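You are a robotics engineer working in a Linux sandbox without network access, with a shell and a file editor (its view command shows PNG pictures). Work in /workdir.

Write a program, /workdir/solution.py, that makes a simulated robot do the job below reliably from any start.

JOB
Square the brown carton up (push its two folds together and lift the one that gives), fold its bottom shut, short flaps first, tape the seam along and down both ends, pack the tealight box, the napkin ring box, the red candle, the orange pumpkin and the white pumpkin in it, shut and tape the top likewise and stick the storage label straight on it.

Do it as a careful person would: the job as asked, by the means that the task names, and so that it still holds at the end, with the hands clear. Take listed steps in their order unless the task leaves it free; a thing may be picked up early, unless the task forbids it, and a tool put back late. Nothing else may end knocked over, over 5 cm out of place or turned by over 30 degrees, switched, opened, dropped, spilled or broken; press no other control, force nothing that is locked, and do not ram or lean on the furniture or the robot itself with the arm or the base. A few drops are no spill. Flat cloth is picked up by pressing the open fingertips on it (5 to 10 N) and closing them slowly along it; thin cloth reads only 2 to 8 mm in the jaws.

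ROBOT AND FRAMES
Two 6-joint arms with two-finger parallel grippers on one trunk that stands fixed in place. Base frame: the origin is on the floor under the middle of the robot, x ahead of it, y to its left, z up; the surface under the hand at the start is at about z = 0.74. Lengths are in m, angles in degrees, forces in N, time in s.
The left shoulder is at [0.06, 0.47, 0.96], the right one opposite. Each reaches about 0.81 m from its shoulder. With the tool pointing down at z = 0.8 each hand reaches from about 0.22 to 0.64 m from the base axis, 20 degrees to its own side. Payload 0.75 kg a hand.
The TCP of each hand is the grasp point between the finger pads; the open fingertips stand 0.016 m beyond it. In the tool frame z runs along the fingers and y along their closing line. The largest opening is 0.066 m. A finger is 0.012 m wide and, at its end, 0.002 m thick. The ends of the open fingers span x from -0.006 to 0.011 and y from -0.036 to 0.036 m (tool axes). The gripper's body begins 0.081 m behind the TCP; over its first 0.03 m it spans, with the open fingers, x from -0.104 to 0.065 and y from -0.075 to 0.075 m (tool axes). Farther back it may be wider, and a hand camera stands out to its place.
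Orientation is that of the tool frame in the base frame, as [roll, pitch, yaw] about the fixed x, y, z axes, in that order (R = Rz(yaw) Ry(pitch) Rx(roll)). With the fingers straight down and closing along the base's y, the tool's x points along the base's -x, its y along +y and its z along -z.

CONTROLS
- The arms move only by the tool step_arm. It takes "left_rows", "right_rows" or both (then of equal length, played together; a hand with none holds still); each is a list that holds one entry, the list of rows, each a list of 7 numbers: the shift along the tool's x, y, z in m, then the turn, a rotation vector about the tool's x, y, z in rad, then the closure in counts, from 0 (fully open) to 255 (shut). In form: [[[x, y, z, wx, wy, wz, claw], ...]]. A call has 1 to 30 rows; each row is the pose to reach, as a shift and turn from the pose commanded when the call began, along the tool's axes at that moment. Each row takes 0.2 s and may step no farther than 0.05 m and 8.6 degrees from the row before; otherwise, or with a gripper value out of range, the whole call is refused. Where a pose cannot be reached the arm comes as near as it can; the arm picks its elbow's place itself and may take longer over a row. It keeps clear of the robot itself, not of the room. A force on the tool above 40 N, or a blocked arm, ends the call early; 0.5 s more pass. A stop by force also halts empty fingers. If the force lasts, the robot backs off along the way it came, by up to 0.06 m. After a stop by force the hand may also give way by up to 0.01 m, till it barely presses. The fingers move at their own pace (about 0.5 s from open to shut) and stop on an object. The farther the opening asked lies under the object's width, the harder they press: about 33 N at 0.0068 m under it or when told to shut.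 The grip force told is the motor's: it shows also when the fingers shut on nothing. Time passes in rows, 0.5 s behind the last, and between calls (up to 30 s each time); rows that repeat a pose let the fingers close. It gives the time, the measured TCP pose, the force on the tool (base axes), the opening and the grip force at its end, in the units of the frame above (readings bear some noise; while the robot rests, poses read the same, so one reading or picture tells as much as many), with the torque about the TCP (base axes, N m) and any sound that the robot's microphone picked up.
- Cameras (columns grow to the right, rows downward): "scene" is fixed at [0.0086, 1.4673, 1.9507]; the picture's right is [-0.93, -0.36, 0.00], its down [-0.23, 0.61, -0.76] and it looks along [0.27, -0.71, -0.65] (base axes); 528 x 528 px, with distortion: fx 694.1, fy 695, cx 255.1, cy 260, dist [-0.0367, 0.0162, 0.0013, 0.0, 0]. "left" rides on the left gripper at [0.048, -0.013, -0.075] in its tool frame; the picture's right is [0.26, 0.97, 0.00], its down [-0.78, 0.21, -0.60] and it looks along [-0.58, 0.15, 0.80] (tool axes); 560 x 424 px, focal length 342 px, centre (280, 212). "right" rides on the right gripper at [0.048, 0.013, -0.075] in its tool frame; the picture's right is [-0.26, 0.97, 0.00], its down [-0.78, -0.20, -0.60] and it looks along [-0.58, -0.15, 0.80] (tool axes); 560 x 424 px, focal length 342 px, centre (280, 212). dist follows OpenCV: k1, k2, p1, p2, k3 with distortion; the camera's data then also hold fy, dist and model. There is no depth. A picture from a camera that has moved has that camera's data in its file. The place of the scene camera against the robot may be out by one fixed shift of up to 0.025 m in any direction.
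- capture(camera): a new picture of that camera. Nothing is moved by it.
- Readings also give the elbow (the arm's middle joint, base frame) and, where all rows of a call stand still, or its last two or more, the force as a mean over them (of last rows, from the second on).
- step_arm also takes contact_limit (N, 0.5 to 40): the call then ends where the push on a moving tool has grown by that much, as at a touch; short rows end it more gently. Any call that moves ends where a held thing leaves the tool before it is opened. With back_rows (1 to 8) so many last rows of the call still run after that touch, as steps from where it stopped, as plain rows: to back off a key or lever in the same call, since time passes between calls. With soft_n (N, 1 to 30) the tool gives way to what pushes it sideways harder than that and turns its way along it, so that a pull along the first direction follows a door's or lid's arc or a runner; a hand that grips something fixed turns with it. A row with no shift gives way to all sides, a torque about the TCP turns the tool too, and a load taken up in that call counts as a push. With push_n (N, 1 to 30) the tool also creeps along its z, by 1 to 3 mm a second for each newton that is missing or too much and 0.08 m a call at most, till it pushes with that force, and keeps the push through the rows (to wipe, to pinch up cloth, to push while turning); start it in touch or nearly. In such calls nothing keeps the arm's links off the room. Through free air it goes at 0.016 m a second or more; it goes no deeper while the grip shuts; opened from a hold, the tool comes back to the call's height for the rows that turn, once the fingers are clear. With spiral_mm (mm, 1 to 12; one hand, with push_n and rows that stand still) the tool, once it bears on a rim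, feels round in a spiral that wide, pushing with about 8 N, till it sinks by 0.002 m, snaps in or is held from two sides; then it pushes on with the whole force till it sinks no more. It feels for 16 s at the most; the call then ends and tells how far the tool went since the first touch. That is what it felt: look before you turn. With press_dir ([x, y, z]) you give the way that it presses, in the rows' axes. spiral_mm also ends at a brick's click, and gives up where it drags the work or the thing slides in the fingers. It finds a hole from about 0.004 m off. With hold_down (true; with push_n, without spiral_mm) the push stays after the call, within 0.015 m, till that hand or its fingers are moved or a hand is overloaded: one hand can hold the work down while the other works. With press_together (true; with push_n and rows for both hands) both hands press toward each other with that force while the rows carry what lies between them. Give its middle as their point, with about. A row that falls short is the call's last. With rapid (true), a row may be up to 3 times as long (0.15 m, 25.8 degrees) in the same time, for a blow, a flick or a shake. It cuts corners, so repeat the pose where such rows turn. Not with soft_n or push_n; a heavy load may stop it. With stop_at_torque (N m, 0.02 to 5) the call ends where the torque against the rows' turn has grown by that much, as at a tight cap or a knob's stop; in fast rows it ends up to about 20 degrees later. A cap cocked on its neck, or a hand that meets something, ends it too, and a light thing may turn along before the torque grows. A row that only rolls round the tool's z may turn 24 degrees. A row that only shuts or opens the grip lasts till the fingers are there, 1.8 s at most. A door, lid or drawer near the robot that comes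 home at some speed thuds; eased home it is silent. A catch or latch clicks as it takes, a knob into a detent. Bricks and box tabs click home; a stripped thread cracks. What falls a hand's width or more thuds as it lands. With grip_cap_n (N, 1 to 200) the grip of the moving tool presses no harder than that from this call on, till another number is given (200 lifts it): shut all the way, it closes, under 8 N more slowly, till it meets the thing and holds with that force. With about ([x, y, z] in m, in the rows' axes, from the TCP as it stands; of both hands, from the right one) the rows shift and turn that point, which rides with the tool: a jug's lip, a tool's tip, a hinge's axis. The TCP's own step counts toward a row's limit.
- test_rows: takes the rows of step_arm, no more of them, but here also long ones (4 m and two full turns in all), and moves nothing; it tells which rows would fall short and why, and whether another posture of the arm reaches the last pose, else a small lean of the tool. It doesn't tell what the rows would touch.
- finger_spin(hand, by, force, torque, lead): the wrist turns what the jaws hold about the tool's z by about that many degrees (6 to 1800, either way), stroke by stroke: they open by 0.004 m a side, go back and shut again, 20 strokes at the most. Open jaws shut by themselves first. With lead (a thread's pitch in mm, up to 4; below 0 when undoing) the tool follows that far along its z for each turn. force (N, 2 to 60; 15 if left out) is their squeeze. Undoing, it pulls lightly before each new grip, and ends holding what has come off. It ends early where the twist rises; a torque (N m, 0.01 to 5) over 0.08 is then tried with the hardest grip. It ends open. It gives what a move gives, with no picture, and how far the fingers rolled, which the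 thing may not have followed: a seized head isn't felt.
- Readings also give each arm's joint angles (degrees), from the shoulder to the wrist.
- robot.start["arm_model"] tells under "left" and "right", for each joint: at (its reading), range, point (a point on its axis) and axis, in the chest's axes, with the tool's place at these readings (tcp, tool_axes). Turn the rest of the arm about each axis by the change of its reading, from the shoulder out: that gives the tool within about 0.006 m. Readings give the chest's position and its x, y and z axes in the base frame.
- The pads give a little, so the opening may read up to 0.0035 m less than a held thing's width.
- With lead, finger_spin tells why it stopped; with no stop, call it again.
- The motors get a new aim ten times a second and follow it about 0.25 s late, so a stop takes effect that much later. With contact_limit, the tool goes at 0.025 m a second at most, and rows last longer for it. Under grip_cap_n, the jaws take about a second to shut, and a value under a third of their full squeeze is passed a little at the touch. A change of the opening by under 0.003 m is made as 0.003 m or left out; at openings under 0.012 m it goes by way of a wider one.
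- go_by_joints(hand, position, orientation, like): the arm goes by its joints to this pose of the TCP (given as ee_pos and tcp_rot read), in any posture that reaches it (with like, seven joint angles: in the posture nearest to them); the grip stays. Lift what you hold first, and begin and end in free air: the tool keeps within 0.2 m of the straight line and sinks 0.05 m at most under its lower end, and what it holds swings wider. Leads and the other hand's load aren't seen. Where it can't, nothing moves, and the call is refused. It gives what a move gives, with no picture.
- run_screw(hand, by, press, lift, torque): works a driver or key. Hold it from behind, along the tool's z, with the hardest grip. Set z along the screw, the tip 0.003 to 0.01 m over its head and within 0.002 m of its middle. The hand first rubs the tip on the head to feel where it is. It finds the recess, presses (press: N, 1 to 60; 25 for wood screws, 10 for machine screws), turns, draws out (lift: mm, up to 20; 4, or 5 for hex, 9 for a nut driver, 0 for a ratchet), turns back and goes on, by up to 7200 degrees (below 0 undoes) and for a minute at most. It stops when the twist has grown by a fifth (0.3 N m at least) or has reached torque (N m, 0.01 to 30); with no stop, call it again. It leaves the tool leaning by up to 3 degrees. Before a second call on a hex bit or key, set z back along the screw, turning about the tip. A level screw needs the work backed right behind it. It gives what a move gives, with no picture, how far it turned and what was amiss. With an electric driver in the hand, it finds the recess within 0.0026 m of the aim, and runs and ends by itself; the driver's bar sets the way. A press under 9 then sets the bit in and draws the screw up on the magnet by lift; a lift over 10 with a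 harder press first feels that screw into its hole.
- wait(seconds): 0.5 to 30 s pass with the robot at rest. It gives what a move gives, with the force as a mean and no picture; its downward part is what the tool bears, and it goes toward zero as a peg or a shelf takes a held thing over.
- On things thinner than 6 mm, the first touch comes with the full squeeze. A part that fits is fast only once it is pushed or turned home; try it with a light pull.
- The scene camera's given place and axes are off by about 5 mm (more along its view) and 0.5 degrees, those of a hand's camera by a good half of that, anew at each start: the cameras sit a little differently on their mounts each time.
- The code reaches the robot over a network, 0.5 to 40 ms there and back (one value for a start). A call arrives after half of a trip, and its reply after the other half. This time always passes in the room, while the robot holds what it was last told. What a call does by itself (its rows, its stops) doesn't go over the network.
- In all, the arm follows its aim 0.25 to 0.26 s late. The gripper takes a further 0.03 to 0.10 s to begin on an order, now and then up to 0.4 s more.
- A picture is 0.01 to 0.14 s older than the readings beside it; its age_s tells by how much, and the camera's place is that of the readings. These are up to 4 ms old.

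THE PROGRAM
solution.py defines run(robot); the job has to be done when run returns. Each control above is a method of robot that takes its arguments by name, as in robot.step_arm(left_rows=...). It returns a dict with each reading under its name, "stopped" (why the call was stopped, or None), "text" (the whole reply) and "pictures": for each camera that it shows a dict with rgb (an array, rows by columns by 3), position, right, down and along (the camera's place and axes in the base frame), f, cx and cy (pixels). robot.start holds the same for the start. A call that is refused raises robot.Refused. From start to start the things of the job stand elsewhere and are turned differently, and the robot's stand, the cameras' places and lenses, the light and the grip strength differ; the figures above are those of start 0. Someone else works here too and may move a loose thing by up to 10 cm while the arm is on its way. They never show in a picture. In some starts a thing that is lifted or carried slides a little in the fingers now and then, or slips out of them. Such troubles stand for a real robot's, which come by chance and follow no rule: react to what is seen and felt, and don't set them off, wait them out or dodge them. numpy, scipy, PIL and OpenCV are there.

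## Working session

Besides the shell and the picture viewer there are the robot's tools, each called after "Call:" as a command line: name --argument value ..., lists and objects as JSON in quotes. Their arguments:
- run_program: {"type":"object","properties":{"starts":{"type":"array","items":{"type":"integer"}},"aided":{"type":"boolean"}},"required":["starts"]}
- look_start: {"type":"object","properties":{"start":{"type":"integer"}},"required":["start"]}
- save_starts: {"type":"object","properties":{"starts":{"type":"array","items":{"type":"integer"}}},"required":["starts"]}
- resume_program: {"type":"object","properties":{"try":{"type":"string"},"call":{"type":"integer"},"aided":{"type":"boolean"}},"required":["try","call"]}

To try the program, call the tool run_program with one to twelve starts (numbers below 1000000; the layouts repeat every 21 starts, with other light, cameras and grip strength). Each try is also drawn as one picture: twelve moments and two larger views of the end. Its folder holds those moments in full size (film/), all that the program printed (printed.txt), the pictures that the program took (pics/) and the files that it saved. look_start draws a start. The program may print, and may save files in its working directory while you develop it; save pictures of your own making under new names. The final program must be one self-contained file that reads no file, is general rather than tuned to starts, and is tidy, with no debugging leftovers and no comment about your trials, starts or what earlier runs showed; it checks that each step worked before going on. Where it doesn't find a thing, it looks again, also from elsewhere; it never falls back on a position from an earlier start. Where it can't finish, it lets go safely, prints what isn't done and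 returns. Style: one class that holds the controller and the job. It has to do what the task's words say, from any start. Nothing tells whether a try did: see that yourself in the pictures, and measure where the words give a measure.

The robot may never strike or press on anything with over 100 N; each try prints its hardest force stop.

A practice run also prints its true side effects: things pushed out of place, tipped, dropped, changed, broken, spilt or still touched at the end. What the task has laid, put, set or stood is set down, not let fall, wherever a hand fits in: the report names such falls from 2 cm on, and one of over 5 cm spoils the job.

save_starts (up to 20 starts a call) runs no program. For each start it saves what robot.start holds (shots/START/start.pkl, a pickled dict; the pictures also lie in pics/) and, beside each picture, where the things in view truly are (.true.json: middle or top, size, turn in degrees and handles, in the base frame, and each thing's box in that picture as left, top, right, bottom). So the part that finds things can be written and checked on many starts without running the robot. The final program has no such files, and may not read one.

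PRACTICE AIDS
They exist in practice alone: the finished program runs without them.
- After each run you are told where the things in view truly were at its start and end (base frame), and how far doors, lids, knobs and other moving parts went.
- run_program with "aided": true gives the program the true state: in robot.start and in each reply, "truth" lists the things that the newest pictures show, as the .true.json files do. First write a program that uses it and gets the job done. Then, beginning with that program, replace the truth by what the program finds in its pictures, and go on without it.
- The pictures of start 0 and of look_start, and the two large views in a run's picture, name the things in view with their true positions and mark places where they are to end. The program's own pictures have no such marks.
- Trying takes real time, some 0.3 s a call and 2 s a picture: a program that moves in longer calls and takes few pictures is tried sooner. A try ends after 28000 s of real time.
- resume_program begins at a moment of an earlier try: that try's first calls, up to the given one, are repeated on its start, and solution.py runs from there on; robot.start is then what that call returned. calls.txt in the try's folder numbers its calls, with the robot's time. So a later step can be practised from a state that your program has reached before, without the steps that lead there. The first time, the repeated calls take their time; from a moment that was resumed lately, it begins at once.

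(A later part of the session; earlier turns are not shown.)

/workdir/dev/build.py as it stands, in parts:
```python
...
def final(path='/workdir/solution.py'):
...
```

```bash
cd /workdir; ls; ls dev | head -100; cmp solution.py dev/final_117.py && echo same
```

```text
__pycache__
dev
pics
runs
shots
solution.py
src
start0
__pycache__
_e.py
_m.py
ba0.py
ba1.py
build.py
cal
design_survey.py
dr.sh
dry.py
ed.py
final_113.py
final_117.py
geo.py
go.py
h.py
job.py
kin.py
layouts.py
lg.sh
lw.sh
mont.py
off.py
rd.py
s.sh
sim.py
sim_stubs.py
sum.sh
t_spot.py
tp.sh
tq.py
tr.py
tv.sh
ver.py
ver2.py
views.py
x_b.py
x_drag.py
x_e.py
x_far.py
x_k.py
x_long.py
x_pack.py
x_path.py
x_pry.py
x_q.py
x_s.py
x_stand.py
x_t.py
x_t1.py
x_t2.py
x_t3.py
x_t4.py
x_tape.py
x_turn.py
x_u.py
x_v.py
x_w.py
x_w2.py
same
```

```bash
cd /workdir/dev; cat build.py; (time STEPS=work timeout 550 python3 sim.py 0) 2>&1 | tail -15
```

```text
import glob
def source():
    return ''.join(open(f).read() for f in sorted(glob.glob('/workdir/src/*.py')))
def write():
    open('/workdir/dev/job.py','w').write(source())


def undefined(path='/workdir/dev/job.py'):
    import dis,builtins,ast,re
    src=open(path).read(); code=compile(src,path,'exec'); top={i.argval for i in dis.get_instructions(code) if i.opname=='STORE_NAME'}; used=set()
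    def walk(c):
        used.update(i.argval for i in dis.get_instructions(c) if i.opname=='LOAD_GLOBAL' or (c is code and i.opname=='LOAD_NAME'))
        for k in c.co_consts:
            if hasattr(k,'co_code'): walk(k)
    walk(code)
    defs=set(re.findall(r'def (\w+)\(',src))|set(re.findall(r'self\.(\w+)(?:\[:\])?(?:, self\.[\w.]+)* =',src))|set(re.findall(r', self\.(\w+)(?=(?:, self\.\w+)* =)',src))
    calls={c for c in re.findall(r'self\.(\w+)\(',src) if c not in defs and not c.startswith('report_') and c not in('st','say','mark','snap')}
    return sorted(used-top-set(dir(builtins)))+sorted(calls),sorted(top-used-{'__doc__','run'})

def final(path='/workdir/solution.py'):
    import re,ast
    src=source()
    src=re.sub(r'(?m)^ +(?:(?:if|for) [^\n:]*: )?self\.(?:say|st|report_\w+)\(.*\)\n','',src)
    src=re.sub(r'(?s)    def felt\(.*?\n\n(?=    def )','',src)
    for a,b in (('def take_stock(self, views=None):','def take_stock(self):'),('views = views or self.survey()','views = self.survey()'),
                ('                self.complain(trouble)\n','                print(f"Trouble: {trouble}.")\n'),('    def complain(self, trouble):\n        print(f"Trouble: {trouble}.")\n\n',''),
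                ('        carton, quality = self.fit_carton(views, lying_carton(self.spot_flat_carton(views), 2), 0.004, 1, 0, 0)\n        self.carton, self.things = carton, {}\n',
                 '        self.carton = self.fit_carton(views, lying_carton(self.spot_flat_carton(views), 2), 0.004, 1, 0, 0)[0]\n        self.things = {}\n')):
        assert src.count(a)==1,a; src=src.replace(a,b)
    for f in ast.walk(ast.parse(src)):
        if isinstance(f,ast.FunctionDef):
            N=[n for n in ast.walk(f) if isinstance(n,ast.Name)]
            u=({n.id for n in N if isinstance(n.ctx,ast.Store)}|{a.arg for a in f.args.args})-{n.id for n in N if isinstance(n.ctx,ast.Load)}-{'_'}
            if u: print('unused in',f.name,u)
            if len(re.findall(r'\b'+f.name+r'\b',src))<2 and f.name not in('run','__init__'): print('never called',f.name)
    open(path,'w').write(src); print(len(src.splitlines()),'lines',undefined(path))
0 ok t=920 calls=469 cpu=78 {'ft': '39,-5,37', 'arms_work': 3, 'lift': 2, 'up': ' 76:50 76:32', 'roll': ' 80,0,0:38 65,0,15:17', 'tuck': ' 180 180', 'lay': 2, 'twist': 0.43, 'pftl': '38,-3,38', 'lower': -1, 'fl': '39,-4,36'}

real	1m18.314s
user	1m16.916s
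sys	0m0.096s
```

```bash
cd /workdir/dev; nproc; free -m; for s in 5 16; do (STEPS=work timeout 550 python3 sim.py $s 2>&1 | tail -3) & done; wait; python3 -c "import build; build.final()"; cp ../solution.py final_122.py; diff final_117.py final_122.py
```

```text
2
               total        used        free      shared  buff/cache   available
Mem:            3984         404        3444          13         414        3580
Swap:              0           0           0
5 ok t=937 calls=482 cpu=75 {'ft': '38,-6,35', 'arms_work': 3, 'twist': 0.43, 'up': ' 76:50 76:50', 'roll': ' 80,0,0:38 65,0,15:17', 'tuck': ' 180 180', 'pftl': '38,-3,38', 'lower': -1, 'fl': '38,-4,36'}
16 ok t=974 calls=498 cpu=101 {'ft': '34,1,43', 'arms_work': 3, 'g': ' t25 f26 p32 p32 p32 p32 p32 f32', 'take': -2, 'twist': 0.41, 'up': ' 76:50 76:25', 'roll': ' 75,0,0:42 65,0,15:17', 'tuck': ' 68 180', 'lay': -1, 'pftl': '34,1,43', 'lower': -1, 'fl': '36,5,36'}
2608 lines ([], [])
1506c1506,1507
<         free = clearance(apply(foot, FOOTPRINT), self.room("table", "carton"))
---
>         kept_free = thing_solids(GUN, self.gun_place) if self.gun_out else []
>         free = clearance(apply(foot, FOOTPRINT), self.room("table", "carton") + kept_free)
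1533,1537c1534,1538
<             if self.packed and self.carton.upper.min() > 35:
<                 self.steer_carton(place @ pose(height * Z))
<             elif not self.carry_carton([place @ pose(height * Z, turn(Z, yaw)) for yaw in (0, -4, -8)],
<                                        (0, -0.025, -0.045), height + 0.012, -0.003):
<                 return
---
>             ends, shut = [place @ pose(height * Z, turn(Z, yaw)) for yaw in (0, -4, -8)], self.carton.upper.min() > 35
>             if (shut and self.packed) or not self.carry_carton(ends, (0, -0.025, -0.045), height + 0.012, -0.003):
>                 if not (shut and (self.packed or self.troubles)):
>                     return
>                 self.steer_carton(ends[0])
1541c1542
<         """Push the shut carton to a pose with the open jaws astride two opposite corners, taking new hold on a long turn."""
---
>         """Push the shut carton toward a pose with the open jaws astride two opposite corners, taking new hold on a long turn."""
1565,1568c1566,1568
<             if not choice:
<                 break
<             self.clamp_and_lead(choices(*choice), way(choice[0]), 0.03)
<             if choice[0] is end:
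---
>             if choice:
>                 self.clamp_and_lead(choices(*choice), way(choice[0]), 0.03)
>             if not choice or choice[0] is end:
1571d1570
<         raise Unfinished("the hands cannot turn the carton")
2136c2135,2138
<         bearing, reach, _, *wrist = np.degrees(arm.goal)
---
>         bearing, reach, _, roll, *wrist = np.degrees(arm.goal)
> 
>         def tucked(bearing, reach, bend, roll=85):
>             return np.radians([bearing, reach, bend, roll, -102, np.clip(reach + bend - 258, -168, -120)])
2138,2139c2140,2146
<         def tucked(bearing, reach, bend):
<             return np.radians([bearing, reach, bend, 85, -102, np.clip(reach + bend - 258, -168, -120)])
---
>         def over_carton(bend, most_roll, free=0, sag=0):
>             return [np.radians([bearing + 2 * (most_roll < 85), reach + sag, bend, min(roll, most_roll), *wrist]),
>                     tucked(bearing - 30, reach + sag, bend, min(85, most_roll)), tucked(free, reach + sag, bend)]
> 
>         def headroom(choice):
>             way = over_carton(*choice, sag=2)
>             return min(0.04, *[self.margin("right", q, self.room(), arm.width) for q in (way[0], *stages(way, 1))])
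2143c2150
<             for bend in range(20, 90, 3):
---
>             for bend in range(least, 90, 3):
2147c2154
<                 strain = max(weight_torques("right", q, arm.load)[1], MOST_LIFT - 0.3 + 0.1 * (bend == 20))
---
>                 strain = max(weight_torques("right", q, arm.load)[1], MOST_LIFT - 0.3 + 0.1 * (bend == least))
2150a2158
>         least, most_roll = max([(30, 180), (25, 180), (20, 180), (20, 68)], key=headroom)
2152c2160
<         self.swing(right=[np.radians([bearing, reach, 20, *wrist]), tucked(bearing - 30, reach, 20), tucked(free, reach, 20)])
---
>         self.swing(right=over_carton(least, most_roll, free))
2251c2259
<         usual = choices([(0, 1, y) for y in (0.06, 0.004, -0.054, -0.062)] if name in ROUND else [(0, -1, y) for y in (0.048, -0.05)])
---
>         usual = choices([(0, 1, y) for y in (0.06, 0, -0.054, -0.062)] if name in ROUND else [(0, -1, y) for y in (0.048, -0.05)])
```

```bash
cd /workdir; cmp solution.py dev/final_122.py && echo same
```

```text
same
```

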